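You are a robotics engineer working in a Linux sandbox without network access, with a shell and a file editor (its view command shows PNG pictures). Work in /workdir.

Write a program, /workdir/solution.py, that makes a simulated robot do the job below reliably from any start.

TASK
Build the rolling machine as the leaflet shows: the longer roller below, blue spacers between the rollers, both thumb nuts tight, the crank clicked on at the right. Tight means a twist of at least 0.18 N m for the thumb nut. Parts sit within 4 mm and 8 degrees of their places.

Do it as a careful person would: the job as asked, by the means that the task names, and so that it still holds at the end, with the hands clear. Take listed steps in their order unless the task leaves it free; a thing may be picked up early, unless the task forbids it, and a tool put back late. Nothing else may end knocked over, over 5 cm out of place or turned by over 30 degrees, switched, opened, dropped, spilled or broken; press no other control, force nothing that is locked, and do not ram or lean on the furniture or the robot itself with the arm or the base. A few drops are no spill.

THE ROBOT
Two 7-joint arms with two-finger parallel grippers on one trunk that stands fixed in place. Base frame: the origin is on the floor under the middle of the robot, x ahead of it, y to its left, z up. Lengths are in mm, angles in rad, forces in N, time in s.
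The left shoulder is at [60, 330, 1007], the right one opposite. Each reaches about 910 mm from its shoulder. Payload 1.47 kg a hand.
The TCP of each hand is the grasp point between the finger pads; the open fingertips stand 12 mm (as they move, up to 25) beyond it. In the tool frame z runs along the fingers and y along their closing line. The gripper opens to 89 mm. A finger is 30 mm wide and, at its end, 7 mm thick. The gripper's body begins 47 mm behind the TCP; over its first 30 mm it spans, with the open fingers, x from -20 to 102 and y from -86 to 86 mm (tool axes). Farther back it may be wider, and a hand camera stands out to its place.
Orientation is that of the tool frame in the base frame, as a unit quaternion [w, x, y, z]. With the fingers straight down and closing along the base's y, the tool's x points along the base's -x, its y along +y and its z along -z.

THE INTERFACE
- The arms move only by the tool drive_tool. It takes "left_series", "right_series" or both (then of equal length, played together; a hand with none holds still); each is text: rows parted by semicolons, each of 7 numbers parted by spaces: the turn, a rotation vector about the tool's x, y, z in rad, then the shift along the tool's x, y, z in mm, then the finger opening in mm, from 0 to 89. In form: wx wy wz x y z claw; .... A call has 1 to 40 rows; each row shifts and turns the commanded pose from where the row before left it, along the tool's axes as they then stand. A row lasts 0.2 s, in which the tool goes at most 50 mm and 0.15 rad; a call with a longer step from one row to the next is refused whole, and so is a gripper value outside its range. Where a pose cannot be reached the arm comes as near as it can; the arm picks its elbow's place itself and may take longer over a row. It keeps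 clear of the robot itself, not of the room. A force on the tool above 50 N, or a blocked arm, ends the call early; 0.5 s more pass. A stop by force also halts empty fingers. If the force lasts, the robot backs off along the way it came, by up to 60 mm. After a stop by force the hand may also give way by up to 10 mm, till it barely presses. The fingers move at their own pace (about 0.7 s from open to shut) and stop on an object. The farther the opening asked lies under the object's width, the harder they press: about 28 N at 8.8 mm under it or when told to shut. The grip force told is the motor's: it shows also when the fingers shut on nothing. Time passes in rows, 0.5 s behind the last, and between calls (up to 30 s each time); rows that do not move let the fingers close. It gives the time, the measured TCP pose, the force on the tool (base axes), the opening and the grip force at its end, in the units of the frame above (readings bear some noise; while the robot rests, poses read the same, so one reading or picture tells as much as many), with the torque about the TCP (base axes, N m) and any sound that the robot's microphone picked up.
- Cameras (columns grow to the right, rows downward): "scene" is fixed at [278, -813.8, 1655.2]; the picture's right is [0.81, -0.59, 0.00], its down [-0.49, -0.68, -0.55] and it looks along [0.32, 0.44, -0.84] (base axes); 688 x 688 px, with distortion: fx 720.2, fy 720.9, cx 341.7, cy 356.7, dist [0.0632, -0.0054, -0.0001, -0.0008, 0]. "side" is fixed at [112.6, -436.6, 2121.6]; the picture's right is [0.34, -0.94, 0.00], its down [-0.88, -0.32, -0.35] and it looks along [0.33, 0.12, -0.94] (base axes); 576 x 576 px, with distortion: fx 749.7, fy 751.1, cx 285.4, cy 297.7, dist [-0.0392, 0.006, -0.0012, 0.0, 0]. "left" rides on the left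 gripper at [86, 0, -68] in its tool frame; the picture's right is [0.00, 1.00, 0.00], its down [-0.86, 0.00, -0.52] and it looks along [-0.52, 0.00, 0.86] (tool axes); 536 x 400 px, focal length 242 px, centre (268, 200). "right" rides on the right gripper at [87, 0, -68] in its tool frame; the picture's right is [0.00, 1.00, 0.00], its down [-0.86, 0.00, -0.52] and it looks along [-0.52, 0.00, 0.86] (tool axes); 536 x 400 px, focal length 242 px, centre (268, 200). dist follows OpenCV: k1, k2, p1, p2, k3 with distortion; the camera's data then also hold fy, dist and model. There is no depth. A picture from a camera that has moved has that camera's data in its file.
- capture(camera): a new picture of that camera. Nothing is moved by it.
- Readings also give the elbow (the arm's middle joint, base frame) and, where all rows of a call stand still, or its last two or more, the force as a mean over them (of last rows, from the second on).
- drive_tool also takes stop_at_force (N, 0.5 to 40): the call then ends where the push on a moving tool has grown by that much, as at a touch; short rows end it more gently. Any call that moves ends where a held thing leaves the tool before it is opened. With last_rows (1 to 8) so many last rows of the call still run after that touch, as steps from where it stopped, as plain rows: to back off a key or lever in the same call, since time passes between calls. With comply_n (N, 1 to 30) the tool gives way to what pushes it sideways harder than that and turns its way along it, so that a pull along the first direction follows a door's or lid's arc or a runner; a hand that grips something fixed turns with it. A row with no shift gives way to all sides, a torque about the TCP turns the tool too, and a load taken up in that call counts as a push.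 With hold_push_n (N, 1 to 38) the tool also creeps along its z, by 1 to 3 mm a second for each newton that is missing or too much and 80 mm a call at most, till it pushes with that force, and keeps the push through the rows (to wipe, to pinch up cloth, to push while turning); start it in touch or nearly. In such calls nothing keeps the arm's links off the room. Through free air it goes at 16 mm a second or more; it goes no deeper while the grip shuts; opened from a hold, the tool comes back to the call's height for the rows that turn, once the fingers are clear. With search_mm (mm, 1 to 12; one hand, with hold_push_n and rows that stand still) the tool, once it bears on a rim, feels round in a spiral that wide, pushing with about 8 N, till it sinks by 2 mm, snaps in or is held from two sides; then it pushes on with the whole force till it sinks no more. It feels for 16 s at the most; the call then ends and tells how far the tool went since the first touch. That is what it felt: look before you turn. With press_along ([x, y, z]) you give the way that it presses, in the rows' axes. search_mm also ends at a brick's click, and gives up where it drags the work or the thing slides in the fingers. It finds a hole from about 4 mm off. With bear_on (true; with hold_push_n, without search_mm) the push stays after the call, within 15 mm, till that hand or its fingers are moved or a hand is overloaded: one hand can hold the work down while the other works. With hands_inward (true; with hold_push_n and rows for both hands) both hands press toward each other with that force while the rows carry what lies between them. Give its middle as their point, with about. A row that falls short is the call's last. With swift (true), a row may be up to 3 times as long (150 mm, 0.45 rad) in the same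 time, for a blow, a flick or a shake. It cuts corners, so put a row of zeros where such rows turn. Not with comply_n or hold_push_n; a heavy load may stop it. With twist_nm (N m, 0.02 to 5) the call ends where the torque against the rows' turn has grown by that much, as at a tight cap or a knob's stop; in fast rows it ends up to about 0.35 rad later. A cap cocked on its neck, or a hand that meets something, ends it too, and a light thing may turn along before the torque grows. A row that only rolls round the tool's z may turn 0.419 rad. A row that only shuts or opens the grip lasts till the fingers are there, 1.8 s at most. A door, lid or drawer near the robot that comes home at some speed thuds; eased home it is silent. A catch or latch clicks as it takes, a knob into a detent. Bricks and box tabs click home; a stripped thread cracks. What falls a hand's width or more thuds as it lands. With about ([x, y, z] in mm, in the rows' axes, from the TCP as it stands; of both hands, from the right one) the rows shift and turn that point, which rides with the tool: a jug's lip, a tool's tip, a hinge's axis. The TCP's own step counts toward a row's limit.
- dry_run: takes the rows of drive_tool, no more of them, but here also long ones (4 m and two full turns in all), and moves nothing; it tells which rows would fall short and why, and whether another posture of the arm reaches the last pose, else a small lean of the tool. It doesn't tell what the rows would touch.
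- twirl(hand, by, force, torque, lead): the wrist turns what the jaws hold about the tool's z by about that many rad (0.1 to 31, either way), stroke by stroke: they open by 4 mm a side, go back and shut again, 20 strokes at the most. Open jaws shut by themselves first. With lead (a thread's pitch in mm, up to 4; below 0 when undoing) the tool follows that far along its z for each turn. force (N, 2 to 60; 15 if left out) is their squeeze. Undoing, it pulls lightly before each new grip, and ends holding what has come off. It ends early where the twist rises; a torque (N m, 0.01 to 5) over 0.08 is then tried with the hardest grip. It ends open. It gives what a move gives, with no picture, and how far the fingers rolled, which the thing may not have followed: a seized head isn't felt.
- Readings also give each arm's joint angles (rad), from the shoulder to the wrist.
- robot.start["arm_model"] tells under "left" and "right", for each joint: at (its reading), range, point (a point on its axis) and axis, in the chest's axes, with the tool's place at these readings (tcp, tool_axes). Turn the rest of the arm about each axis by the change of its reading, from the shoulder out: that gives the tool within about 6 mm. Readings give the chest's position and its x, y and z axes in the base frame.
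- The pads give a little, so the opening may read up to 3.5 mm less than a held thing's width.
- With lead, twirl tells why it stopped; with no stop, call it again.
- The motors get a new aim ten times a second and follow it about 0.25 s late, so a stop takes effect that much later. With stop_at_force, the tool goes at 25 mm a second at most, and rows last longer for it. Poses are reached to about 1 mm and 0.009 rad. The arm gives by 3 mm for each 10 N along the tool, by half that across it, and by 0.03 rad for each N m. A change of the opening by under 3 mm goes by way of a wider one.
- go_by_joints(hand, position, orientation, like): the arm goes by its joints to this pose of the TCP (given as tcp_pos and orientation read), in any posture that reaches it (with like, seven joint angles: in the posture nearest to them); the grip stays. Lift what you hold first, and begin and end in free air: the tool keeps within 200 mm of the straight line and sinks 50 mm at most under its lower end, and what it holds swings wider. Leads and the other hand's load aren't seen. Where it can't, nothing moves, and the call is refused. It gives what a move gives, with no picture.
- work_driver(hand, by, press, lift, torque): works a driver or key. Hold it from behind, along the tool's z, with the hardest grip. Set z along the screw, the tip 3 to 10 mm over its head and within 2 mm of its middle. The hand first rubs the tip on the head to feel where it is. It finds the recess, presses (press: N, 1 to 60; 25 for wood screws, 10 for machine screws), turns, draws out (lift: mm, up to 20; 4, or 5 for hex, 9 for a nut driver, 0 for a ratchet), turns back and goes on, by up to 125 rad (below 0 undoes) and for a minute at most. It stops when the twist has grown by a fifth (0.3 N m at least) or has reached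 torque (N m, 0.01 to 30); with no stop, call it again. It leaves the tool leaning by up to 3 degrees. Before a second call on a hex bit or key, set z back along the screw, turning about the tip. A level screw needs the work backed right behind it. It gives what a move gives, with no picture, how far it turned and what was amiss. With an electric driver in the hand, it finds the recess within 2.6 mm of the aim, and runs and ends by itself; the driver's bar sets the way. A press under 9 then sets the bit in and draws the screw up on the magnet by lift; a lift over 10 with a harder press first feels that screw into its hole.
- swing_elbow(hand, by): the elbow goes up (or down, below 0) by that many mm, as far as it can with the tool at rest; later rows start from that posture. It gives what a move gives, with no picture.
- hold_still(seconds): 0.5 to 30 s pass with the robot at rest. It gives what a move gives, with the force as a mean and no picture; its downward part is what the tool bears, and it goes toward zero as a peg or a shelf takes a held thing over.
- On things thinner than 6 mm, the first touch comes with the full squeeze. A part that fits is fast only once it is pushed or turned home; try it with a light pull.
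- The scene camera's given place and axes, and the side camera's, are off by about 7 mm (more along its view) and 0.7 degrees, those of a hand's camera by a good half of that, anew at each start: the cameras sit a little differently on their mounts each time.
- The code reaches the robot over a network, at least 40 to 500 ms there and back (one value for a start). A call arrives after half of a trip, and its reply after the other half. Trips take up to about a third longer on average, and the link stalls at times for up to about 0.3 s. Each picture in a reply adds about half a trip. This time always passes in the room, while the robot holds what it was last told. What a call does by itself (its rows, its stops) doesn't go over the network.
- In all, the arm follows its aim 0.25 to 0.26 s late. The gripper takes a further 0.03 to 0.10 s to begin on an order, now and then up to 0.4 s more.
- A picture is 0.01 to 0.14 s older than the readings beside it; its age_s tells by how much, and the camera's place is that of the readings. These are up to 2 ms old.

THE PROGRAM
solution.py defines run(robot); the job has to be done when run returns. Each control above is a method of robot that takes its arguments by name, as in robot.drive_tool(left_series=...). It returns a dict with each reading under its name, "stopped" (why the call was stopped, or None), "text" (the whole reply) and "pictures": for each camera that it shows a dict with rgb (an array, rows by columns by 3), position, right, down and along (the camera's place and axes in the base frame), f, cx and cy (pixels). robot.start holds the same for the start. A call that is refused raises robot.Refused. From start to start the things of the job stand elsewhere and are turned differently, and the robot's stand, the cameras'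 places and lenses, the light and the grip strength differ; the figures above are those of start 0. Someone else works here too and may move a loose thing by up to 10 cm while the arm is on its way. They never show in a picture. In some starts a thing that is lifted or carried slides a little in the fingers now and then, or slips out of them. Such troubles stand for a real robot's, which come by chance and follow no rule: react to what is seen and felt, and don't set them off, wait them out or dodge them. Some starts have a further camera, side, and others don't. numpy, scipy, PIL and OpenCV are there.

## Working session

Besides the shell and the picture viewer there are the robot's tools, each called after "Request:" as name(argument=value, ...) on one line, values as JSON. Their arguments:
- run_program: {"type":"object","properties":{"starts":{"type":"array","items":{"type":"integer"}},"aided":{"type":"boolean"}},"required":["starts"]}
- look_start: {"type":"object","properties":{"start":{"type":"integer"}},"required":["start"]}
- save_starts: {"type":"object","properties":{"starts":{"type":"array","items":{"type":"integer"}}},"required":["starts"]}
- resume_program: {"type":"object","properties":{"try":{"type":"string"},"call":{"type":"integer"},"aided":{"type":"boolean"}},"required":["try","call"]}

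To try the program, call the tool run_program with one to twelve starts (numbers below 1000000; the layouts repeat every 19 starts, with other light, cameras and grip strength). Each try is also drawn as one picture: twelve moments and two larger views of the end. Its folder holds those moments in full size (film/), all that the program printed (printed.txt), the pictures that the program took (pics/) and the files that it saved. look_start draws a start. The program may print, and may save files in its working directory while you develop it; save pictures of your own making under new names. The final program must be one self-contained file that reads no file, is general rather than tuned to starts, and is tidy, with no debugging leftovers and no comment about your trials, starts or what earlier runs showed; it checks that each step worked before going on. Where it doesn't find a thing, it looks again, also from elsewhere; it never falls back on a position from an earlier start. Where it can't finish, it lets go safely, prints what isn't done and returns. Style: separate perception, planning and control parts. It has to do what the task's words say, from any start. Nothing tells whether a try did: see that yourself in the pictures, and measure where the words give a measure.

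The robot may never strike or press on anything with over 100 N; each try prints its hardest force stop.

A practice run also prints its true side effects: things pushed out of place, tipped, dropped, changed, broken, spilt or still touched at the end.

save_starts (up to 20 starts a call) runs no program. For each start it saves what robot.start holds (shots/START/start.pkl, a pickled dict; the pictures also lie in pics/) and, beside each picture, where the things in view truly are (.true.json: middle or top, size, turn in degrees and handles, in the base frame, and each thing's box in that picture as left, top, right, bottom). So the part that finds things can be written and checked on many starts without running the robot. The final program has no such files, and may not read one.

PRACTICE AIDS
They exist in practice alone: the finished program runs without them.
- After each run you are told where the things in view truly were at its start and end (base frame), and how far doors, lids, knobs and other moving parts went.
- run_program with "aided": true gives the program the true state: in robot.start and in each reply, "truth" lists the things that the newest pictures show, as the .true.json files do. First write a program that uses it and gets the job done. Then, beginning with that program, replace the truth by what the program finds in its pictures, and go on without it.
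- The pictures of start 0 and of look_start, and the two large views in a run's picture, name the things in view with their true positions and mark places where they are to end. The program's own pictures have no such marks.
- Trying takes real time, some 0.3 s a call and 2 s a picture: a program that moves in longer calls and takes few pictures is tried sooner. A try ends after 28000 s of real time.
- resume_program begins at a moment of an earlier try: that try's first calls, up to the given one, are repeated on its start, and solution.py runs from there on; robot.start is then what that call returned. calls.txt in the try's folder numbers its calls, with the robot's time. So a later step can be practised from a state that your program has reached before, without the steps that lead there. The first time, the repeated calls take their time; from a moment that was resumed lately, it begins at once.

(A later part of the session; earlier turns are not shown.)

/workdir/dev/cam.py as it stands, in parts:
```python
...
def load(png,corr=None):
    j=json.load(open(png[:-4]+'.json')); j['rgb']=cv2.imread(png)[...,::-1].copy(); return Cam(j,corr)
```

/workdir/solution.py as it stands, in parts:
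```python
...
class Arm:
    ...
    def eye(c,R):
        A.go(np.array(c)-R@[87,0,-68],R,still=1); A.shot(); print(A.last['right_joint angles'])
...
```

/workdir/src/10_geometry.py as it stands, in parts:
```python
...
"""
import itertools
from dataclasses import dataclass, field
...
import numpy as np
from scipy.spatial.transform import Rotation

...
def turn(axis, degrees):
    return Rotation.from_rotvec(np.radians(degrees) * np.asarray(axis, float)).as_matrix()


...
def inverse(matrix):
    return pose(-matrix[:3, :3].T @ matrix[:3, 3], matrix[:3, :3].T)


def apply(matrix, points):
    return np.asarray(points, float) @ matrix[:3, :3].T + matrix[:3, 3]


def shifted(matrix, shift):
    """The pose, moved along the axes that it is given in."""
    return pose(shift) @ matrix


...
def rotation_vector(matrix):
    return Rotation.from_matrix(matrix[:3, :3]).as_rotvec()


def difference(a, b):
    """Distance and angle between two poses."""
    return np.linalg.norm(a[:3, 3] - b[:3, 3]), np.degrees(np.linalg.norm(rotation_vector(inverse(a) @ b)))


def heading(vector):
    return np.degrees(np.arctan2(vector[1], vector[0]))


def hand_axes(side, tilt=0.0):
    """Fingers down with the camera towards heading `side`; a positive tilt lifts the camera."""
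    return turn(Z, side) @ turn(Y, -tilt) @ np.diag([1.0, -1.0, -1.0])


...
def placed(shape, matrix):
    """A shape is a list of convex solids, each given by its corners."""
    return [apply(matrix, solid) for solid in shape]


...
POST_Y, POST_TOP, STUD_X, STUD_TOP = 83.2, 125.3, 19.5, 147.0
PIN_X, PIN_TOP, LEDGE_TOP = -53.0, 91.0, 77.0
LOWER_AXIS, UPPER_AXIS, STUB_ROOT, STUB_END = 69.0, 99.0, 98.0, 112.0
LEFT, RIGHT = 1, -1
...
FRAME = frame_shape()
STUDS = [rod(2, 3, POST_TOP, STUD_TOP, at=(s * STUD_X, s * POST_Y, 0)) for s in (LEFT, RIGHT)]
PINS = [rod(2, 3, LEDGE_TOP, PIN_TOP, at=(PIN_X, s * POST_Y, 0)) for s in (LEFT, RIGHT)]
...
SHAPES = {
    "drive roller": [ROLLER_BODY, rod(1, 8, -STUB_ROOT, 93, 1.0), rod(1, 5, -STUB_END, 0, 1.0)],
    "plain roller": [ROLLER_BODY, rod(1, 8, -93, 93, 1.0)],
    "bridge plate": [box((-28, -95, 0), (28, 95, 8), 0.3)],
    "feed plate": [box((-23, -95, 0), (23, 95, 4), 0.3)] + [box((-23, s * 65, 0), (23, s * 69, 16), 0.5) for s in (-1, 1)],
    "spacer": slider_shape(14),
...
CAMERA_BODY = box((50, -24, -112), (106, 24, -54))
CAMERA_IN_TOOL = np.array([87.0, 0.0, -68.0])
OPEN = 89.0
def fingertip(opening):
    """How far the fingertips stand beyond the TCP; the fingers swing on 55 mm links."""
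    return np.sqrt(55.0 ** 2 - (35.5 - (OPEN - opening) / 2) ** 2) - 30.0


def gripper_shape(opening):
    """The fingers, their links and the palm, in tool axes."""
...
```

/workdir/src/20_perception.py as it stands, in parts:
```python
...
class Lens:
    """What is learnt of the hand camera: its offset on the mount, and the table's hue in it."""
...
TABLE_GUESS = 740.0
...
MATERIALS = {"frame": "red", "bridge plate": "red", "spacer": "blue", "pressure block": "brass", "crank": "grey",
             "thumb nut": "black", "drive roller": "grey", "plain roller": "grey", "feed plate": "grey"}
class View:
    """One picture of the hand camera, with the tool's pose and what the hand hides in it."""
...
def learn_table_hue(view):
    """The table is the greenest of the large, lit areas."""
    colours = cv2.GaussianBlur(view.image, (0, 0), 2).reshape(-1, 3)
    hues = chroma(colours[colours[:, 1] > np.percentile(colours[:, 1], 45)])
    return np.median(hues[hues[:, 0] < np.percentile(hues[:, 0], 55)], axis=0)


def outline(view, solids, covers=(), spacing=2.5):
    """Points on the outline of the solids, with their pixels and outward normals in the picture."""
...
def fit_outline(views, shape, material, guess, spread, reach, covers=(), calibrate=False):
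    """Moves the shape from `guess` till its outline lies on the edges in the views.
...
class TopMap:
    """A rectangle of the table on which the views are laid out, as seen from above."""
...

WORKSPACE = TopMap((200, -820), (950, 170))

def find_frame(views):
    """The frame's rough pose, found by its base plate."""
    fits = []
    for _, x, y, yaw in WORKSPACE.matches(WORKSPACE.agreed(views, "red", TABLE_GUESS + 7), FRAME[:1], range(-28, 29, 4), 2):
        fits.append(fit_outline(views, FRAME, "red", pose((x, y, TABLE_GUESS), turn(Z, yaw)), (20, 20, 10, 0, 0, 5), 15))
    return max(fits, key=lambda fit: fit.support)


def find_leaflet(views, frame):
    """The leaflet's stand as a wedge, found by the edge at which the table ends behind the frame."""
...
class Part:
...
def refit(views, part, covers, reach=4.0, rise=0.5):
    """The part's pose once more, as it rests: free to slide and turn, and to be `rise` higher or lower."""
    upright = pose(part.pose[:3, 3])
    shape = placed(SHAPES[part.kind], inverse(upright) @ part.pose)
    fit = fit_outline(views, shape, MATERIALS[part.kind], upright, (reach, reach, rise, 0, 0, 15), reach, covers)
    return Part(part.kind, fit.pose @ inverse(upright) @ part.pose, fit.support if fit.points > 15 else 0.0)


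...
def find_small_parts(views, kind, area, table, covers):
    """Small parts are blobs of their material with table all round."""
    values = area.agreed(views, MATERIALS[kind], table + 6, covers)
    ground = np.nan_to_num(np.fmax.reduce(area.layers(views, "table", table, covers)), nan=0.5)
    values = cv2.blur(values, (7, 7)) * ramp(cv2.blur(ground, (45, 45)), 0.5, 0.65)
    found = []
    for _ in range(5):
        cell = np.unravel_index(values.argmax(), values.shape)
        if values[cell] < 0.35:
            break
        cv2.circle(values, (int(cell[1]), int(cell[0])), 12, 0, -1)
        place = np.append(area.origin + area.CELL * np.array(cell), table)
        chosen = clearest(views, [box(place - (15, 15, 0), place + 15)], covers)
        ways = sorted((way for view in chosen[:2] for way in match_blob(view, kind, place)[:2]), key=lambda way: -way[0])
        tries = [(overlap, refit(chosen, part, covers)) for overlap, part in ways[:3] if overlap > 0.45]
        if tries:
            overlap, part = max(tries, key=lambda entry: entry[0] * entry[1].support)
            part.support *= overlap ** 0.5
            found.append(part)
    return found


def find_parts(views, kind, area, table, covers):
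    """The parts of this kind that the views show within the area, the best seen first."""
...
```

```bash
cd /workdir && sed -i 's/    for _ in range(5):\n        cell/XX/; ' src/20_perception.py && python3 - <<'EOF'
p='src/20_perception.py'; s=open(p).read()
s=s.replace('''    for _ in range(5):
        cell = np.unravel_index(values.argmax()''','''    for _ in range(12):
        cell = np.unravel_index(values.argmax()''')
s=s.replace('WORKSPACE = TopMap((200, -820), (950, 170))','WORKSPACE = TopMap((200, -820), (950, 140))')
open(p,'w').write(s+'\n\n')
EOF
sed -i 's/^from scipy.spatial.transform import Rotation/from scipy.spatial import ConvexHull\nfrom scipy.spatial.transform import Rotation/' src/10_geometry.py
cat > src/30_planning.py <<'EOF'
# =============================================================================
# Planning
# =============================================================================
class Kinematics:
    """The arm's joint angles for a tool pose, in the posture with the elbow up."""
    USUAL = np.array([0.0, -0.3, 0.0, 1.9, 0.0, 1.0, 0.0])

    def __init__(self, start, name):
        model = start["arm_model"][name]
        chest = np.array(start["chest position"])
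        self.at, self.limits = np.array(model["at"]), np.array(model["range"])
        self.axes = np.array(model["axis"]) / np.linalg.norm(model["axis"], axis=1)[:, None]
        self.points = np.array(model["point"]) + chest
        self.tool = pose(model["tcp"] + chest, Rotation.from_matrix(np.array(model["tool_axes"]).T).as_matrix())

    def forward(self, angles):
        """The tool's pose and its Jacobian, with lengths in units of 300 mm."""
        chain, axes, points = np.eye(4), [], []
        turns = Rotation.from_rotvec(self.axes * (angles - self.at)[:, None]).as_matrix()
        for axis, point, rotation in zip(self.axes, self.points, turns):
            axes.append(chain[:3, :3] @ axis)
            points.append(apply(chain, point))
            chain = chain @ pose(point - rotation @ point, rotation)
        tool = chain @ self.tool
        return tool, np.r_[np.cross(axes, tool[:3, 3] - np.array(points)).T / 300, np.array(axes).T]

    def solve(self, tool, margin=0.1):
        """Joint angles that keep clear of the limits and of a stretched elbow; None where there are none."""
        bearing = heading(apply(tool, (0, 0, -250)) - self.points[0])
        side = heading(tool[:3, 1]) + 90
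        usual = self.USUAL + np.radians([bearing, 0, 0, 0, 0, 0, (bearing - side + 180) % 360 - 180])
        low, high = self.limits[:, 0] + margin, self.limits[:, 1] - margin
        low[3] = 0.72
        angles = usual.copy()
        for step in range(40):
            reached, jacobian = self.forward(angles)
            error = np.r_[(tool[:3, 3] - reached[:3, 3]) / 300, rotation_vector(tool @ inverse(reached))]
            if step > 10 and np.abs(error).max() < 0.003:
                return angles
            drift = 0.4 * (usual - angles) * [0, 0, 1, 0, 0, 0, 0] if step < 10 else np.zeros(7)
            change = drift + jacobian.T @ np.linalg.solve(jacobian @ jacobian.T + 0.003 * np.eye(6), error - jacobian @ drift)
            angles = np.clip(angles + change / max(1, np.abs(change).max() / 0.4), low, high)
        return None

    def turning_path(self, start, goal):
        """Poses on the straight line to the goal that turn the way the wrist can."""
        ends = [self.solve(tool, 0.0) for tool in (start, goal)]
        if any(angles is None for angles in ends) or abs(ends[0][6] - ends[1][6]) < 1.5:
            return [goal]
        path = [pose(start[:3, 3] + share * (goal[:3, 3] - start[:3, 3]),
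                     self.forward(ends[0] + share * (ends[1] - ends[0]))[0][:3, :3]) for share in (0.25, 0.5, 0.75)]
        return [*path, goal]


def surface_points(solid, spacing):
    """Points spread over the faces of a convex solid."""
    points = [solid]
    for a, b, c in solid[ConvexHull(solid).simplices]:
        steps = int(max(np.linalg.norm(b - a), np.linalg.norm(c - a), np.linalg.norm(c - b)) / spacing) + 1
        u, v = np.array([(i, j) for i in range(steps + 1) for j in range(steps + 1 - i)]).T / steps
        points.append(a + np.outer(u, b - a) + np.outer(v, c - a))
    points = np.concatenate(points)
    return points[np.unique(np.round(points / (0.6 * spacing)), axis=0, return_index=True)[1]]


@functools.cache
def shape_points(kind):
    shape = FRAME + STUDS + PINS if kind == "frame" else SHAPES[kind]
    return np.concatenate([surface_points(solid, 4.0) for solid in shape])


@functools.cache
def hand_faces(opening):
    return [ConvexHull(solid).equations for solid in [*gripper_shape(opening), CAMERA_BODY]]


def clearance(tool, opening, obstacles, floor):
    """The least gap between the hand and the obstacles' points or the floor; fingertips may come near the floor."""
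    solids = placed([*gripper_shape(opening), CAMERA_BODY], tool)
    gap = min(solid[:, 2].min() + (10 if number in (1, 4) else 0) for number, solid in enumerate(solids)) - floor
    local = apply(inverse(tool), obstacles)
    local = local[np.all(np.abs(local - (30, 0, -60)) < (100, 110, 110), axis=1)]
    for faces in hand_faces(opening) if len(local) else []:
        gap = min(gap, (local @ faces[:, :3].T + faces[:, 3]).max(axis=1).min())
    return gap


@dataclass
class Grip:
    tool: np.ndarray    # the tool's pose in the part's axes
    width: float
    opening: float      # on the way in and out
    cost: float = 0.0


def grip_at(point, depth, side, tilt, width, opening, cost=0.0):
    """A grip that has the part's `point` on the tool's axis, `depth` behind the shut fingertips."""
    tool = pose(point, hand_axes(side, tilt)) @ pose((0, 0, depth - fingertip(width)))
    return Grip(tool, width, opening, cost)


def fitting_grips(kind):
    """Grips in which the part can be put into the machine."""
    if "roller" in kind:
        return [grip_at((0, 0, 0), 7, side, 15, 28, 48) for side in (90, -90)]
    if kind == "bridge plate":
        return [grip_at((0, 0, 4), 9, side, 0, 56, 76) for side in (90, -90)]
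    if kind == "feed plate":
        return [grip_at((0, y, 16), 10.5, side, 0, 4, 20) for y in (67, -67) for side in (0, 180)]
    if kind == "thumb nut":
        return [grip_at((0, 0, 14), 11, side, 0, 27, 46) for side in range(0, 360, 30)]
    if kind == "crank":
        return [grip_at((0, 0, 12), 0, 0, 45, 22, 40)]
    height = SHAPES[kind][0][:, 2].max()
    return [grip_at((0, 0, height), 7.5, side, 0, 14, 32) for side in (0, 180)]


def seat(kind, end=0):
    """The part's place in the frame's axes; `end` tells the post, where there are two of a kind."""
    if kind == "crank":
        return pose((0, -STUB_ROOT, LOWER_AXIS), np.array([-Z, X, -Y]).T)
    return pose({"drive roller": (0, 0, LOWER_AXIS), "plain roller": (0, 0, UPPER_AXIS),
                 "spacer": (0, end * POST_Y, LOWER_AXIS + 8), "pressure block": (0, end * POST_Y, UPPER_AXIS + 8),
                 "bridge plate": (0, 0, POST_TOP), "thumb nut": (end * STUD_X, end * POST_Y, POST_TOP + 8),
                 "feed plate": (PIN_X, 0, LEDGE_TOP)}[kind])


def symmetries(kind):
    """Turns about its z that leave the part as it was."""
    turns = {"drive roller": [0], "crank": [0], "thumb nut": range(0, 360, 30)}.get(kind, (0, 180))
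    return [pose(rotation=turn(Z, angle)) for angle in turns]


def camera_pose(position, side, tilt):
    """The tool pose that brings the camera to the position."""
    return pose(position, hand_axes(side, tilt)) @ pose(-CAMERA_IN_TOOL)


EOF
sed -i 's/^import itertools/import functools\nimport itertools/' src/10_geometry.py
cat > src/40_control.py <<'EOF'
# =============================================================================
# Control
# =============================================================================
class Mishap(Exception):
    """A step didn't go as planned; the job may try it again."""


class Hand:
    """Moves of one arm. Rows are worked out from the measured pose, so that small errors don't add up."""

    def __init__(self, robot, name):
        self.robot, self.name = robot, name
        self.reply = robot.start
        self.opening = OPEN

    def reading(self, key):
        return self.reply[f"{self.name}_{key}"]

    @property
    def pose(self):
        w, x, y, z = self.reading("orientation")
        return pose(self.reading("tcp_pos"), Rotation.from_quat([x, y, z, w]).as_matrix())

    @property
    def width(self):
        return self.reading("gripper_width")

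    def drive(self, rows, **options):
        """Plays rows of turn and shift; False if they were cut short."""
        for first in range(0, len(rows), 40):
            series = "; ".join(" ".join(f"{value:.5f}" for value in (*row, self.opening)) for row in rows[first:first + 40])
            self.reply = self.robot.drive_tool(**{f"{self.name}_series": series}, **options)
            if self.reply["stopped"]:
                return False
        return True

    def move(self, *goals, step=40.0, **options):
        """Goes through the poses on straight lines, `step` mm to a row at most."""
        rows, at = [], self.pose
        for goal in goals:
            spin, shift = rotation_vector(inverse(at) @ goal), goal[:3, 3] - at[:3, 3]
            count = int(max(np.linalg.norm(shift) / step, np.linalg.norm(spin) / 0.14)) + 1
            for number in range(count):
                axes = at[:3, :3] @ Rotation.from_rotvec(spin * number / count).as_matrix()
                rows.append(np.r_[spin, axes.T @ shift] / count)
            at = goal
        return self.drive(rows, **options)

    def shift(self, by, **options):
        return self.move(shifted(self.pose, by), **options)

    def settle(self, goal, mm=0.35, degrees=0.25):
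        """Corrects the pose till it reads as the goal."""
        for _ in range(6):
            distance, angle = difference(self.pose, goal)
            if distance < mm and angle < degrees:
                break
            self.move(goal, step=15)
        return difference(self.pose, goal)[0] < 3

    def feel(self, by, force, step=3.0):
        """Goes by the given shift or till a touch; returns how much of the way is left."""
        start, length = self.pose[:3, 3], np.linalg.norm(by)
        self.shift(by, step=step, stop_at_force=force)
        return length - (self.pose[:3, 3] - start) @ np.asarray(by) / length

    def set_opening(self, opening):
        self.opening = opening
        self.drive([np.zeros(6)])
        return self.width

    def swing(self, goal, angles):
        """Goes by the joints, into the posture nearest to the angles."""
        x, y, z, w = Rotation.from_matrix(goal[:3, :3]).as_quat().tolist()
        self.reply = self.robot.go_by_joints(hand=self.name, position=goal[:3, 3].tolist(), orientation=[w, x, y, z],
                                             like=[float(angle) for angle in angles])

    def picture(self):
        return self.robot.capture(camera=self.name)["pictures"][self.name]


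EOF
cat > src/50_job.py <<'EOF'
# =============================================================================
# The job
# =============================================================================
class Builder:
    def __init__(self, robot):
        self.robot = robot
        self.hand = Hand(robot, "right")
        self.kinematics = Kinematics(robot.start, "right")
        self.lens = Lens()
        self.frame = None
        self.leaflet = None
        self.loose, self.built = [], []
        self.held = None

    @property
    def table(self):
        return TABLE_GUESS if self.frame is None else self.frame[2, 3]

    def look(self):
        return View(self.hand.picture(), self.hand.pose, self.hand.width, self.lens)

    def look_from(self, position, side, tilt):
        self.travel(camera_pose(position, side, tilt))
        return self.look()

    def covers(self):
        return [*placed(FRAME + STUDS + PINS, self.frame), *(solid for part in self.built for solid in part.solids)]

    def obstacles(self, without=None):
        parts = [apply(part.pose, shape_points(part.kind)) for part in self.loose + self.built if part is not without]
        return np.concatenate([apply(self.frame, shape_points("frame")), self.leaflet_points, *parts])

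    def overhead(self, tool):
        """The pose, raised till the hand and its load clear the machine."""
        solids = gripper_shape(28) + (placed(SHAPES[self.held.kind], self.held.pose) if self.held else [])
        lowest = np.concatenate(placed(solids, tool))[:, 2].min()
        return shifted(tool, max(self.table + STUD_TOP + 22 - lowest, 0) * Z)

    def travel(self, goal):
        start = self.hand.pose
        up, over = self.overhead(start), self.overhead(goal)
        self.hand.move(up, *self.kinematics.turning_path(up, over))
        angles = self.kinematics.solve(over, 0.03)
        if angles is not None and (np.abs(angles - self.hand.reading("joint angles")).max() > 0.6 or difference(self.hand.pose, over)[0] > 8):
            self.hand.swing(over, angles)
        if difference(self.hand.pose, goal)[0] > 5:
            self.hand.move(goal, step=25, stop_at_force=10)

    def set_up(self):
        left = Hand(self.robot, "left")
        left.move(pose((330, 300, 1120), left.pose[:3, :3]))
        first = camera_pose((540, -440, 1120), 0, 30)
        self.hand.swing(first, self.kinematics.solve(first))
        self.lens.table_hue = learn_table_hue(self.look())
        views = [self.look(), self.look_from((560, -120, 1120), 0, 30)]
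        frame = find_frame(views).pose
        rounds = [self.look_from(frame[:3, 3] + offset, side, tilt) for side, tilt, offset in (
            (90, 10, (0, 40, 280)), (0, 0, (60, 0, 270)), (0, 30, (-30, 0, 280)), (-90, 25, (0, -20, 280)),
            (-90, -15, (0, -170, 240)), (-150, -15, (-130, -70, 240)))]
        for reach in (15, 3):
            fit = fit_outline(rounds, FRAME, "red", frame, (20, 20, 10, 0, 0, 5), reach, calibrate=True)
            frame = fit.pose
        self.frame = frame
        views += [self.look_from(frame[:3, 3] + offset, 0, 25) for offset in ((-60, -220, 300), (0, 215, 290))]
        self.leaflet = find_leaflet(views + rounds, frame)
        self.leaflet_points = surface_points(self.leaflet, 12.0)
        for kind in SHAPES:
            found = find_parts(views + rounds[:2], kind, WORKSPACE, self.table, [*self.covers(), self.leaflet])
            self.loose += found[:2 if kind in ("spacer", "pressure block", "thumb nut") else 1]
        note("frame", frame, fit.support, self.lens.mount, [(p.kind, p.pose, p.support) for p in self.loose])

    def plan(self, part, target):
        obstacles = self.obstacles(part)
        options = []
        for grip in fitting_grips(part.kind):
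            tool = part.pose @ grip.tool
            gap = clearance(tool, grip.opening, obstacles, self.table)
            angles = self.kinematics.solve(tool)
            if gap < 2 or angles is None:
                note("  no grip", gap, angles)
                continue
            for symmetry in symmetries(part.kind):
                end = target @ symmetry @ grip.tool
                last = self.kinematics.solve(end)
                if last is not None:
                    options.append((grip.cost + 0.3 * abs(angles[6]) + abs(last[6]) - min(gap, 12) / 4, len(options), grip, target @ symmetry))
        if not options:
            raise Mishap(f"no grip on the {part.kind}")
        return min(options)[2:]

    def pick(self, part, grip):
        self.hand.opening = grip.opening + 20
        views = []
        for height in (85, 32):
            goal = shifted(part.pose @ grip.tool, height * Z)
            self.travel(goal) if not views else self.hand.move(goal, step=20)
            views.append(self.look())
            seen = refit(views, part, self.covers())
            note("  seen", seen.support, inverse(part.pose) @ seen.pose)
            show(views[-1], seen.solids)
            part.pose = seen.pose
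        tool = part.pose @ grip.tool
        self.hand.opening = grip.opening
        self.hand.move(shifted(tool, 24 * Z))
        self.hand.settle(shifted(tool, 24 * Z), 0.6, 0.5)
        self.hand.feel(-22 * Z, 5, 5)
        self.hand.settle(tool, 0.5, 0.5)
        width = self.hand.set_opening(0)
        held = inverse(self.hand.pose) @ part.pose
        note("  gripped", width, held @ grip.tool)
        self.loose.remove(part)
        self.held = Part(part.kind, held)
        self.hand.shift(30 * Z, step=10)

    def in_hand(self, view):
        part = self.held
        shape = placed(SHAPES[part.kind], pose(rotation=part.pose[:3, :3]))
        guess = view.tool @ pose(part.pose[:3, 3])
        fit = fit_outline([view], shape, MATERIALS[part.kind], guess, (1.5, 1, 1, 1, 2, 1), 3)
        note("  in hand", fit.support, fit.points, inverse(guess) @ fit.pose)
        part.pose = inverse(view.tool) @ fit.pose @ pose(rotation=part.pose[:3, :3])

    def local_frame(self, view):
        covers = [*placed(SHAPES[self.held.kind], view.tool @ self.held.pose), *self.covers()[len(FRAME):]]
        fit = fit_outline([view], FRAME, "red", self.frame, (1.5, 1.5, 0.5, 0, 0, 0.1), 3, covers)
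        note("  frame", fit.support, fit.points, inverse(self.frame) @ fit.pose)
        show(view, covers[:len(SHAPES[self.held.kind])], placed(FRAME, fit.pose))
        return fit.pose

    def bring(self, kind, end, back):
        """Fetches the part and holds it `back` from its seat; returns the tool pose at which it is seated."""
        part = next(part for part in self.loose if part.kind == kind)
        grip, target = self.plan(part, self.frame @ seat(kind, end))
        self.pick(part, grip)
        self.travel(shifted(target, back * 1.0 + 8 * back / np.linalg.norm(back)) @ inverse(self.held.pose))
        view = self.look()
        self.in_hand(view)
        target = self.local_frame(view) @ inverse(self.frame) @ target
        self.hand.settle(shifted(target, back) @ inverse(self.held.pose))
        note("  above", inverse(shifted(target, back)) @ self.hand.pose @ self.held.pose)
        return grip, target

    def let_go(self, grip, target, away=40 * Z):
        self.hand.set_opening(grip.width + 12)
        self.built.append(Part(self.held.kind, target))
        self.held = None
        self.hand.shift(away, step=15)
        show(self.look(), self.built[-1].solids)

    def roller(self, kind):
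        height = seat(kind)[2, 3]
        grip, target = self.bring(kind, 0, (POST_TOP + 14 + 3 - height) * Z)
        note("  left", self.hand.feel(-(POST_TOP + 14 + 3 - height + 2) * Z, 6) - 2)
        self.let_go(grip, target, 80 * Z)

    def slider(self, kind, end):
        grip, target = self.bring(kind, end, (POST_TOP + 2 - seat(kind)[2, 3]) * Z)
        depth = (5.5 if kind == "spacer" else 9.5)
        note("  left", self.hand.feel(-(2 + depth) * Z, 5, 1.5))
        self.let_go(grip, target)

    def bridge(self):
        grip, target = self.bring("bridge plate", 0, (STUD_TOP + 3 - POST_TOP) * Z)
        note("  left", self.hand.feel(-(STUD_TOP + 3 - POST_TOP + 2) * Z, 6, 2) - 2)
        self.let_go(grip, target)

    def nut(self, end):
        grip, target = self.bring("thumb nut", end, (STUD_TOP + 3 - POST_TOP - 8) * Z)
        note("  left", self.hand.feel(-8 * Z, 4, 1))
        for _ in range(6):
            self.hand.reply = self.robot.twirl(hand="right", by=31, lead=1.0, torque=0.25)
            note(self.hand.reply["text"][-500:])
            if self.hand.reply["stopped"]:
                break
        self.let_go(grip, target)


def run(robot):
    builder = Builder(robot)
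    builder.set_up()
    builder.roller("drive roller")
    builder.slider("spacer", LEFT)
    builder.slider("spacer", RIGHT)
    builder.roller("plain roller")
    builder.slider("pressure block", LEFT)
    builder.slider("pressure block", RIGHT)
    builder.bridge()
    builder.nut(LEFT)
EOF
cat > dev/hook.py <<'EOF'


# ---- development hooks (not part of the final program) ----
import pickle as _pk, builtins as _b, traceback as _tb
np.set_printoptions(suppress=True, linewidth=250, precision=2)
_log = open('log.txt', 'w'); _n = [0, 0, 0]
def _fmt(a):
    if isinstance(a, np.ndarray) and a.shape == (4, 4):
        return '<%s %s>' % (a[:3, 3].round(1), np.degrees(rotation_vector(a)).round(1))
    if isinstance(a, (list, tuple)): return '(' + ' '.join(_fmt(x) for x in a) + ')'
    if isinstance(a, (float, np.floating)): return '%.2f' % a
    return str(a)
def note(*a):
    _log.write(' '.join(_fmt(x) for x in a) + '\n'); _log.flush()
def show(v, *sets):
    im = (255 * (v.image[..., ::-1] / 255) ** 0.7).astype(np.uint8); k = 2
    im = cv2.resize(im, None, fx=k, fy=k, interpolation=cv2.INTER_CUBIC)
    for n, sol in enumerate(sets):
        if len(sol):
            for a in outline(v, sol, v.hand)[1]: cv2.circle(im, tuple(np.int32(((a + .5) * k - .5) * 16)), 8, [(0, 255, 255), (255, 255, 0), (255, 0, 255)][n % 3], -1, cv2.LINE_AA, 4)
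    cv2.imwrite('show%03d.jpg' % _n[0], im); note('    SHOW', _n[0]); _n[0] += 1
class _Spy:
    def __init__(s, r): s._r = r; s.start = r.start; s.Refused = r.Refused; s.last = r.start
    def __getattr__(s, name):
        f = getattr(s._r, name)
        def g(**k):
            _n[1] += 1
            try: r = f(**k)
            except s.Refused as e:
                note('      #%d' % _n[1], name, 'REFUSED', e); raise
            if name == 'capture':
                _pk.dump(dict(pictures=r['pictures'], truth=r.get('truth'), state={k: v for k, v in s.last.items() if k not in ('pictures', 'arm_model')}), open('shot%03d.pkl' % _n[2], 'wb')); note('      #%d' % _n[1], 'SHOT', _n[2]); _n[2] += 1
            elif 'right_tcp_pos' in r:
                s.last = r
                note('      #%d' % _n[1], name, len(k.get('right_series', '').split(';')), {a: b for a, b in k.items() if 'series' not in a and a not in ('hand', 'like', 'position', 'orientation')} or '', 't', r['time'], r['right_tcp_pos'], 'F', r['right_contact_force'], 'M', r['right_torque'], 'w', r['right_gripper_width'], r['right_gripper_force'], 'q', np.round(r['right_joint angles'], 1), r['stopped'] or '', {a: b for a, b in r.items() if a not in s.start and a != 'truth' and 'mean force' not in a} or '')
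            else: note('      #%d' % _n[1], name, r['text'][:400])
            return r
        return g
_run = run
def run(robot):
    try: _run(_Spy(robot))
    except Exception: note(_tb.format_exc()); print(_tb.format_exc()[-600:])
EOF
cat > dev/mk.sh <<'EOF'
#!/bin/sh
cd /workdir && cat src/*.py dev/hook.py "$@" > solution.py && python3 -c "import ast;ast.parse(open('solution.py').read())" && wc -l solution.py
EOF
chmod +x dev/mk.sh; dev/mk.sh
cat > dev/t10.py <<'EOF'
exec(open('/workdir/dev/off.py').read())
st=pickle.load(open('shots/0/start.pkl','rb')); K=Kinematics(st,'right')
t=time.time()
for p,side,tilt in (((500,-430,1030),0,30),((600,-300,800),90,15),((600,-300,800),-90,15),((740,-330,770),0,0),((760,-330,770),0,0),((770,-330,770),0,0),((290,-240,770),0,0),((290,-240,770),150,0),((777,23,790),0,0),((777,23,790),0,15),((600,-430,830),-90,-45)):
    print(p,side,tilt,K.solve(pose(p,hand_axes(side,tilt))))
print(time.time()-t)
print(len(shape_points('frame')),time.time()-t)
EOF
python3 dev/t10.py
```

```text
1032 solution.py
(500, -430, 1030) 0 30 [-0.25 -0.43 -0.01  2.47  0.22  0.6  -0.41]
(600, -300, 800) 90 15 [-0.02  0.47 -0.    1.93  0.38  0.78 -1.87]
(600, -300, 800) -90 15 [ 0.14  0.49  0.    1.9  -0.36  0.83  1.96]
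(740, -330, 770) 0 0 [-0.    0.97  0.    1.15 -0.    1.02 -0.  ]
(760, -330, 770) 0 0 [-0.    1.08  0.    0.95 -0.    1.11 -0.  ]
(770, -330, 770) 0 0 [-0.    1.15  0.    0.83 -0.    1.17 -0.  ]
(290, -240, 770) 0 0 [ 0.37 -0.29  0.    3.03  0.    0.4   0.37]
(290, -240, 770) 150 0 [ 0.37 -0.29 -0.    3.03  0.    0.4  -2.25]
(777, 23, 790) 0 0 None
(777, 23, 790) 0 15 None
(600, -430, 830) -90 -45 [-0.45  0.69 -0.01  1.57  0.71  1.36  0.79]
0.10259294509887695
13190 0.3104836940765381
```

Request:
run_program(starts=[0], aided=true)

```text
start 0: the program ran to its end; ended at 277 s after 207 calls; force stops 0; side effects: none; picture: runs/006_start0/film.png
truly, at the start (base frame, mm): drive roller middle [466.0, -67.0, 762.0], turned 168.0 degrees; plain roller middle [537.0, -72.0, 762.0], turned 168.0 degrees; bridge plate middle [614.0, -89.0, 764.0], turned -102.0 degrees; feed plate middle [707.0, -109.0, 768.0], turned -102.0 degrees; gap spacer middle [472.0, -472.0, 747.0], turned -122.0 degrees; pressure block middle [677.0, -565.0, 749.0], turned 69.0 degrees; gap spacer middle [533.0, -530.0, 747.0], turned -67.0 degrees; pressure block middle [588.0, -504.0, 749.0], turned 180.0 degrees; crank middle [770.0, -568.0, 761.0], turned 136.0 degrees; thumb nut middle [428.0, -659.0, 747.0], turned -89.0 degrees; thumb nut middle [554.0, -575.0, 747.0], turned -61.0 degrees; parts rack middle [597.0, -85.0, 750.0], turned -102.0 degrees; roof spot middle [410.0, 155.0, 746.0], turned -90.0 degrees; chimney middle [555.0, 148.0, 771.0], turned -90.0 degrees; roof spot middle [470.0, 155.0, 746.0], turned -90.0 degrees
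truly, at the end (base frame, mm): drive roller middle [611.0, -308.0, 810.0], turned 180.0 degrees; plain roller middle [611.0, -300.0, 840.0], turned 180.0 degrees; bridge plate middle [614.0, -89.0, 764.0], turned -102.0 degrees; feed plate middle [707.0, -109.0, 768.0], turned -102.0 degrees; gap spacer middle [610.0, -383.0, 825.0], turned -90.0 degrees; pressure block middle [610.0, -217.0, 857.0], turned 90.0 degrees; gap spacer middle [610.0, -217.0, 825.0], turned -90.0 degrees; pressure block middle [610.0, -383.0, 857.0], turned -91.0 degrees; crank middle [770.0, -568.0, 761.0], turned 136.0 degrees; thumb nut middle [428.0, -659.0, 747.0], turned -89.0 degrees; thumb nut middle [554.0, -575.0, 747.0], turned -61.0 degrees; parts rack middle [597.0, -85.0, 750.0], turned -102.0 degrees; leaflet middle [920.0, -185.0, 873.0], turned -91.0 degrees; roof spot middle [410.0, 275.0, 746.0], turned -90.0 degrees; roof spot middle [410.0, 215.0, 746.0], turned -90.0 degrees; roof spot middle [470.0, 275.0, 746.0], turned -90.0 degrees
 return self.drive(rows, **options)
           ~~~~~~~~~~^^^^^^^^^^^^^^^^^
  File "solution.py", line 753, in drive
    self.reply = self.robot.drive_tool(**{f"{self.name}_series": series}, **options)
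                 ~~~~~~~~~~~~~~~~~~~~~^^^^^^^^^^^^^^^^^^^^^^^^^^^^^^^^^^^^^^^^^^^^^^
  File "solution.py", line 1018, in g
    try: r = f(**k)
             ~^^^^^
           ~~~~~~~~~~~~^^
Refused: 96.0 is not a number from 0 to 89
```

```bash
cd /workdir && grep -v '#' runs/006_start0/log.txt | cut -c1-260 | head -90; sed -n '25,75p' runs/006_start0/log.txt | cut -c1-330
```

```text
frame <[ 609.3 -298.5  740.8] [0.  0.  0.2]> 0.82 [ 3.6   1.57  9.   -0.   -0.   -0.  ] ((drive roller <[466.9 -58.  762.4] [  0.   0. -12.]> 0.60) (plain roller <[535.6 -70.4 761.9] [  0.   0. 168.]> 0.47) (bridge plate <[613.3 -87.7 761.1] [  0.    0.  168.1
  seen 0.74 <[ 0.6  1.6 -0.2] [0.  0.  0.1]>
    SHOW 0
  seen 0.80 <[-0.  -0.9 -0.7] [0.  0.  0.1]>
    SHOW 1
  gripped 27.60 <[-0.4 -0.2 -0.1] [-0.  -0.  -0.4]>
  in hand 0.69 254 <[ 0.6 -0.2 -1. ] [-0.1  0.6  0. ]>
  frame 0.97 203 <[ 0.1 -0.6  0. ] [ 0.  0. -0.]>
    SHOW 2
  above <[ 0.1  0.9 -0.7] [-0.   0.1  0. ]>
  left 1.50
    SHOW 3
  seen 1.00 <[-0.6  0.  -0.1] [0.  0.  0.3]>
    SHOW 4
  seen 0.99 <[-0.1 -0.1 -0.2] [0.  0.  0.7]>
    SHOW 5
  gripped 14.00 <[-0.8  0.   0.7] [ 0.4  0.1 -0.4]>
  in hand 0.65 31 <[-0.8 -1.   0.4] [-0.1  0.7  0. ]>
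  frame 0.98 377 <[ 0.5 -0.4 -0.3] [ 0.  0. -0.]>
    SHOW 6
  above <[ 0.2 -0.1  1. ] [ 0.1 -0.1 -0.2]>
  left 3.10
    SHOW 7
  seen 0.92 <[1.  0.8 0. ] [0.  0.  0.8]>
    SHOW 8
  seen 0.96 <[0.1 0.  0.1] [0.  0.  0.3]>
    SHOW 9
  gripped 13.80 <[-0.  -0.3 -0.4] [-0.1 -0.1 -0.2]>
  in hand 0.75 32 <[-0.1 -1.1  0.4] [-0.1  0.3 -0.3]>
  frame 0.96 340 <[ 0.  -0.1  0.2] [0.  0.  0.1]>
    SHOW 10
  above <[-0.1  0.5  0.7] [0.4 0.2 0.2]>
  left -0.60
    SHOW 11
  seen 0.70 <[-0.9  1.4 -0.6] [0.  0.  0.2]>
    SHOW 12
  seen 0.62 <[ 0.2  0.2 -0.1] [0. 0. 0.]>
    SHOW 13
  gripped 27.40 <[ 0.6 -0.3 -0.8] [-0.1 -0.   0.1]>
  in hand 0.79 256 <[ 1.2 -0.2 -0.9] [ 0.1  0.6 -0.3]>
  frame 0.96 205 <[ 0.2 -0.4  0.1] [0. 0. 0.]>
    SHOW 14
  above <[-0.3  0.1  0.1] [ 0.2  0.1 -0. ]>
  left 1.10
    SHOW 15
  no grip 20.67 None
  seen 0.75 <[-0.6  1.4 -0.1] [ 0.   0.  -2.5]>
    SHOW 16
  seen 0.86 <[ 0.1 -0.2 -0.2] [ 0.   0.  -0.4]>
    SHOW 17
  gripped 14.00 <[-0.2  0.4 -0.4] [-0.2 -0.2  0.3]>
  in hand 0.67 30 <[ 1.1 -1.   0.9] [-0.1 -0.4 -0.2]>
  frame 0.97 247 <[ 0.6 -0.2 -0.1] [ 0.  0. -0.]>
    SHOW 18
  above <[-0.3 -0.1 -0.7] [0.2 0.1 0.1]>
  left 10.50
    SHOW 19
  seen 0.65 <[-1.2  1.5 -0.1] [ 0.   0.  -3.2]>
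    SHOW 20
  seen 0.81 <[ 0.4  0.1 -0.2] [0.  0.  0.1]>
    SHOW 21
  gripped 13.90 <[-0.1  0.2 -0.1] [-0.2  0.1 -0.2]>
  in hand 0.89 27 <[ 0.1 -1.1  0.5] [-0.2  0.1 -0. ]>
  frame 0.94 243 <[-0.2 -0.   0.1] [0. 0. 0.]>
    SHOW 22
  above <[-0.2 -0.4 -0.7] [ 0.2 -0.3  0.3]>
  left 0.20
    SHOW 23
Traceback (most recent call last):
  File "solution.py", line 1031, in run
    try: _run(_Spy(robot))
         ~~~~^^^^^^^^^^^^^
  File "solution.py", line 989, in run
    builder.bridge()
    ~~~~~~~~~~~~~~^^
  File "solution.py", line 965, in bridge
    grip, target = self.bring("bridge plate", 0, (STUD_TOP + 3 - POST_TOP) * Z)
                   ~~~~~~~~~~^^^^^^^^^^^^^^^^^^^^^^^^^^^^^^^^^^^^^^^^^^^^^^^^^^
  File "solution.py", line 936, in bring
    self.pick(part, grip)
    ~~~~~~~~~^^^^^^^^^^^^
  File "solution.py", line 898, in pick
    self.travel(goal) if not views else self.hand.move(goal, step=20)
    ~~~~~~~~~~~^^^^^^
  File "solution.py", line 844, in travel
    self.hand.move(up, *self.kinematics.turning_path(up, over))
    ~~~~~~~~~~~~~~^^^^^^^^^^^^^^^^^^^^^^^^^^^^^^^^^^^^^^^^^^^^^
  File "solution.py", line 768, in move
    return self.drive(rows, **options)
           ~~~~~~~~~~^^^^^^^^^^^^^^^^^
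frame <[ 609.3 -298.5  740.8] [0.  0.  0.2]> 0.82 [ 3.6   1.57  9.   -0.   -0.   -0.  ] ((drive roller <[466.9 -58.  762.4] [  0.   0. -12.]> 0.60) (plain roller <[535.6 -70.4 761.9] [  0.   0. 168.]> 0.47) (bridge plate <[613.3 -87.7 761.1] [  0.    0.  168.1]> 0.80) (feed plate <[ 706.2 -107.2  760.2] [  0.   0. 168.]> 0.71) (
      #29 drive_tool 13  t 61.30 (464.90 -62.20 938.10) F (0.00 -0.20 0.50) M (-0.02 -0.02 -0.01) w 67.90 0.10 q [ 0.4 -0.   0.1  2.2  0.3  0.8 -1. ]  {"right joints allow a turn about the tool's z of": [4.014, -1.92]}
      #30 drive_tool 3 {'stop_at_force': 10} t 64.90 (464.90 -63.60 863.80) F (-0.70 -0.60 -0.60) M (-0.01 0.01 -0.02) w 67.90 0.10 q [ 0.4  0.1  0.1  2.3  0.3  0.6 -1.1]  {"right joints allow a turn about the tool's z of": [4.189, -1.92]}
      #31 SHOT 11
  seen 0.74 <[ 0.6  1.6 -0.2] [0.  0.  0.1]>
    SHOW 0
      #32 drive_tool 3  t 66.40 (468.50 -61.70 811.20) F (0.50 0.30 0.20) M (-0.04 0.02 0.02) w 67.90 0.00 q [ 0.4  0.2  0.1  2.3  0.4  0.5 -1.2]  {"right joints allow a turn about the tool's z of": [4.712, -2.967]}
      #33 SHOT 12
  seen 0.80 <[-0.  -0.9 -0.7] [0.  0.  0.1]>
    SHOW 1
      #34 drive_tool 1  t 67.60 (465.30 -61.10 803.20) F (-0.60 0.00 -0.10) M (0.03 -0.02 0.03) w 47.90 0.10 q [ 0.4  0.2  0.1  2.3  0.4  0.4 -1.2]  {"right joints allow a turn about the tool's z of": [4.712, -2.967]}
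      #35 drive_tool 1  t 68.40 (467.40 -62.00 802.40) F (0.50 1.30 0.20) M (-0.03 -0.03 -0.01) w 47.90 0.10 q [ 0.4  0.2  0.2  2.3  0.4  0.4 -1.2]  {"right joints allow a turn about the tool's z of": [4.538, -2.967]}
      #36 drive_tool 1  t 69.20 (466.60 -60.90 802.40) F (-0.40 0.30 -0.20) M (-0.01 -0.01 -0.01) w 47.90 0.20 q [ 0.4  0.2  0.1  2.3  0.4  0.4 -1.2]  {"right joints allow a turn about the tool's z of": [4.712, -2.967]}
      #37 drive_tool 1  t 70.00 (466.90 -62.50 802.40) F (0.30 0.70 0.10) M (-0.03 -0.05 0.04) w 47.90 0.10 q [ 0.4  0.2  0.1  2.3  0.4  0.4 -1.2]  {"right joints allow a turn about the tool's z of": [4.712, -2.967]}
      #38 drive_tool 1  t 70.80 (467.10 -62.00 803.70) F (-0.50 0.00 0.40) M (0.02 -0.01 0.01) w 47.90 0.00 q [ 0.4  0.2  0.1  2.3  0.4  0.4 -1.2]  {"right joints allow a turn about the tool's z of": [4.538, -2.967]}
      #39 drive_tool 1  t 71.60 (466.30 -61.40 802.00) F (0.80 -0.50 0.30) M (0.01 -0.03 -0.02) w 47.90 0.00 q [ 0.4  0.2  0.2  2.3  0.4  0.4 -1.2]  {"right joints allow a turn about the tool's z of": [4.538, -2.967]}
      #40 drive_tool 1  t 72.40 (467.10 -62.10 803.10) F (0.60 1.00 0.90) M (-0.01 0.03 0.03) w 47.90 0.20 q [ 0.4  0.2  0.2  2.3  0.4  0.4 -1.2]  {"right joints allow a turn about the tool's z of": [4.712, -2.967]}
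      #41 drive_tool 5 {'stop_at_force': 5} t 74.00 (466.90 -61.60 780.50) F (0.80 -0.30 0.50) M (-0.02 -0.01 -0.04) w 47.90 0.00 q [ 0.4  0.3  0.2  2.3  0.4  0.4 -1.2]  {"right joints allow a turn about the tool's z of": [4.712, -2.967]}
      #42 drive_tool 1  t 74.80 (466.20 -62.70 779.30) F (0.40 -0.70 -0.20) M (0.00 0.02 -0.02) w 47.90 0.10 q [ 0.4  0.3  0.2  2.3  0.4  0.4 -1.2]  {"right joints allow a turn about the tool's z of": [4.712, -2.967]}
      #43 drive_tool 1  t 75.60 (467.50 -62.10 778.10) F (0.00 0.00 -0.30) M (0.00 0.00 -0.01) w 47.90 0.00 q [ 0.4  0.3  0.2  2.3  0.4  0.4 -1.2]  {"right joints allow a turn about the tool's z of": [4.712, -2.967]}
      #44 drive_tool 1  t 76.40 (467.00 -61.60 779.60) F (0.30 0.40 -0.30) M (-0.01 -0.01 -0.02) w 47.90 0.10 q [ 0.4  0.3  0.2  2.3  0.4  0.4 -1.2]  {"right joints allow a turn about the tool's z of": [4.712, -2.967]}
      #45 drive_tool 1  t 77.20 (466.50 -62.60 778.50) F (0.90 0.10 -0.10) M (0.03 0.02 0.00) w 47.90 0.00 q [ 0.4  0.3  0.2  2.3  0.4  0.4 -1.2]  {"right joints allow a turn about the tool's z of": [4.712, -2.967]}
      #46 drive_tool 1  t 78.00 (466.30 -62.40 778.50) F (0.90 -0.50 0.40) M (0.00 -0.02 0.00) w 47.90 0.00 q [ 0.4  0.3  0.2  2.3  0.4  0.4 -1.2]  {"right joints allow a turn about the tool's z of": [4.712, -2.967]}
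      #47 drive_tool 1  t 78.80 (466.90 -61.60 778.50) F (0.00 0.20 -0.70) M (0.02 0.04 0.01) w 47.90 0.00 q [ 0.4  0.3  0.2  2.3  0.4  0.4 -1.2]  {"right joints allow a turn about the tool's z of": [4.712, -2.967]}
      #48 drive_tool 1  t 80.10 (466.90 -61.60 778.60) F (-0.50 -0.60 0.90) M (-0.01 0.00 -0.02) w 27.60 28.00 q [ 0.4  0.3  0.2  2.3  0.4  0.4 -1.2]  {"right joints allow a turn about the tool's z of": [4.712, -2.967]}
  gripped 27.60 <[-0.4 -0.2 -0.1] [-0.  -0.  -0.4]>
      #49 drive_tool 4  t 81.50 (466.10 -60.90 808.60) F (-0.70 -0.90 -2.60) M (-0.04 0.05 -0.03) w 27.60 27.90 q [ 0.4  0.2  0.2  2.3  0.4  0.4 -1.1]  {"right joints allow a turn about the tool's z of": [4.712, -2.967]}
      #50 drive_tool 12  t 84.50 (612.00 -302.70 941.00) F (-0.20 0.20 -2.50) M (-0.03 0.03 0.02) w 27.60 27.50 q [ 0.1  0.3 -0.2  1.7  0.3  1.1 -1.8]  {"right joints allow a turn about the tool's z of": [5.061, -1.222]}
      #51 drive_tool 2 {'stop_at_force': 10} t 86.40 (608.10 -302.40 908.50) F (-1.00 0.60 -1.90) M (-0.03 0.02 -0.02) w 27.60 27.60 q [ 0.1  0.3 -0.2  1.8  0.4  1.1 -1.8]  {"right joints allow a turn about the tool's z of": [5.061, -1.222]}
      #52 SHOT 13
  in hand 0.69 254 <[ 0.6 -0.2 -1. ] [-0.1  0.6  0. ]>
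  frame 0.97 203 <[ 0.1 -0.6  0. ] [ 0.  0. -0.]>
    SHOW 2
      #53 drive_tool 1  t 87.80 (610.00 -303.90 899.70) F (0.80 -0.10 -1.90) M (-0.01 0.03 -0.05) w 27.60 27.30 q [ 0.1  0.3 -0.2  1.8  0.4  1.  -1.8]  {"right joints allow a turn about the tool's z of": [5.061, -1.222]}
      #54 drive_tool 1  t 88.60 (609.60 -303.80 898.90) F (-0.20 -0.40 -2.70) M (-0.01 -0.02 -0.05) w 27.60 28.30 q [ 0.1  0.3 -0.2  1.8  0.4  1.  -1.8]  {"right joints allow a turn about the tool's z of": [5.061, -1.222]}
      #55 drive_tool 1  t 89.50 (610.30 -302.90 898.20) F (-0.30 0.10 -2.50) M (-0.01 0.02 -0.01) w 27.60 27.50 q [ 0.1  0.3 -0.2  1.8  0.4  1.  -1.8]  {"right joints allow a turn about the tool's z of": [5.061, -1.222]}
      #56 drive_tool 1  t 90.30 (609.20 -303.60 899.30) F (0.40 0.20 -3.00) M (-0.02 0.01 -0.01) w 27.60 27.80 q [ 0.1  0.3 -0.2  1.8  0.4  1.  -1.8]  {"right joints allow a turn about the tool's z of": [5.061, -1.222]}
      #57 drive_tool 1  t 91.10 (609.40 -303.50 899.50) F (-0.10 0.80 -3.20) M (-0.01 0.00 0.00) w 27.60 27.60 q [ 0.1  0.3 -0.2  1.8  0.4  1.  -1.8]  {"right joints allow a turn about the tool's z of": [5.061, -1.396]}
      #58 drive_tool 1  t 91.90 (609.90 -302.50 898.50) F (0.70 -0.30 -1.60) M (0.02 -0.01 0.00) w 27.60 27.80 q [ 0.1  0.3 -0.2  1.8  0.4  1.  -1.8]  {"right joints allow a turn about the tool's z of": [5.061, -1.222]}
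  above <[ 0.1  0.9 -0.7] [-0.   0.1  0. ]>
      #59 drive_tool 26 {'stop_at_force': 6} t 98.10 (610.60 -302.50 826.70) F (0.50 -0.70 -2.30) M (0.03 -0.02 0.01) w 27.60 27.50 q [ 0.1  0.5 -0.1  1.9  0.4  0.9 -1.9] stopped in row 26 (right hand): the force on the tool changed by as much as was asked; the commanded pose now lies on the row's line, as far along as the tool 
  left 1.50
      #60 drive_tool 1  t 99.10 (610.60 -302.30 826.90) F (-0.80 -0.40 0.70) M (0.02 -0.02 0.02) w 40.10 0.10 q [ 0.1  0.4 -0.1  1.9  0.4  0.9 -1.9]  {"right joints allow a turn about the tool's z of": [5.236, -2.094]}
      #61 drive_tool 6  t 100.90 (610.30 -303.40 908.10) F (-0.20 0.40 -0.50) M (0.01 0.01 0.03) w 39.80 0.00 q [ 0.1  0.3 -0.1  1.8  0.3  1.1 -1.8]  {"right joints allow a turn about the tool's z of": [5.061, -1.396]}
      #62 SHOT 14
    SHOW 3
      #63 drive_tool 10  t 104.40 (530.70 -526.60 932.20) F (0.30 0.50 -0.50) M (-0.02 0.03 -0.03) w 51.80 0.10 q [-0.   0.2 -0.4  1.9  0.1  1.  -0.9]  {"right joints allow a turn about the tool's z of": [4.014, -2.269]}
```

```bash
cd /workdir && cat > dev/x1.py <<'EOF'
def _run(robot):
    H=Hand(robot,'right'); K=Kinematics(robot.start,'right')
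    L=Hand(robot,'left'); L.move(pose((330,300,1120),L.pose[:3,:3]))
    P=pose((600,-380,930),hand_axes(0,0)); H.swing(P,K.solve(P))
    rng=np.random.default_rng(0); D=[]
    def rec(mode,rows,**k):
        a=H.pose; H.drive(rows,**k); d=inverse(a)@H.pose; D.append((mode,np.sum(rows,axis=0),np.r_[rotation_vector(d),d[:3,3]]))
    for i in range(6): rec('zero',[np.zeros(6)])
    for i in range(10): rec('ramp',[np.r_[0,0,0,0.25,0,0]])
    for i in range(10): rec('rampy',[np.r_[0,0,0,0,0.25,0]])
    for i in range(25): rec('one',[np.r_[0,0,0,rng.normal(0,.7,3)]])
    for i in range(25): rec('still',[np.r_[0,0,0,rng.normal(0,.7,3)]]+[np.zeros(6)]*5)
    for i in range(25): rec('slow',[np.r_[0,0,0,rng.normal(0,.7,3)]/6]*6)
    for i in range(10): rec('zonly',[np.r_[0,0,0,0,0,3*(-1)**(i//2)]]*2)
    _pk.dump(D,open('D.pkl','wb'))
EOF
dev/mk.sh dev/x1.py
```

```text
1047 solution.py
```

Request:
run_program(starts=[0], aided=true)

```text
start 0: the program ran to its end; ended at 148 s after 113 calls; force stops 0; side effects: none; picture: runs/007_start0/film.png
truly, at the start (base frame, mm): drive roller middle [466.0, -67.0, 762.0], turned 168.0 degrees; plain roller middle [537.0, -72.0, 762.0], turned 168.0 degrees; bridge plate middle [614.0, -89.0, 764.0], turned -102.0 degrees; feed plate middle [707.0, -109.0, 768.0], turned -102.0 degrees; gap spacer middle [472.0, -472.0, 747.0], turned -122.0 degrees; pressure block middle [677.0, -565.0, 749.0], turned 69.0 degrees; gap spacer middle [533.0, -530.0, 747.0], turned -67.0 degrees; pressure block middle [588.0, -504.0, 749.0], turned 180.0 degrees; crank middle [770.0, -568.0, 761.0], turned 136.0 degrees; thumb nut middle [428.0, -659.0, 747.0], turned -89.0 degrees; thumb nut middle [554.0, -575.0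, 747.0], turned -61.0 degrees; parts rack middle [597.0, -85.0, 750.0], turned -102.0 degrees; roof spot middle [410.0, 155.0, 746.0], turned -90.0 degrees; chimney middle [555.0, 148.0, 771.0], turned -90.0 degrees; roof spot middle [470.0, 155.0, 746.0], turned -90.0 degrees
truly, at the end (base frame, mm): drive roller middle [466.0, -67.0, 762.0], turned 168.0 degrees; plain roller middle [537.0, -72.0, 762.0], turned 168.0 degrees; bridge plate middle [614.0, -89.0, 764.0], turned -102.0 degrees; feed plate middle [707.0, -109.0, 768.0], turned -102.0 degrees; gap spacer middle [472.0, -472.0, 747.0], turned -122.0 degrees; pressure block middle [677.0, -565.0, 749.0], turned 69.0 degrees; gap spacer middle [533.0, -530.0, 747.0], turned -67.0 degrees; pressure block middle [588.0, -504.0, 749.0], turned 180.0 degrees; crank middle [770.0, -568.0, 761.0], turned 136.0 degrees; thumb nut middle [428.0, -659.0, 747.0], turned -89.0 degrees; thumb nut middle [554.0, -575.0, 747.0], turned -61.0 degrees; parts rack middle [597.0, -85.0, 750.0], turned -102.0 degrees; leaflet middle [920.0, -185.0, 873.0], turned -91.0 degrees; roof spot middle [410.0, 275.0, 746.0], turned -90.0 degrees; roof spot middle [410.0, 215.0, 746.0], turned -90.0 degrees; roof spot middle [470.0, 275.0, 746.0], turned -90.0 degrees
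```

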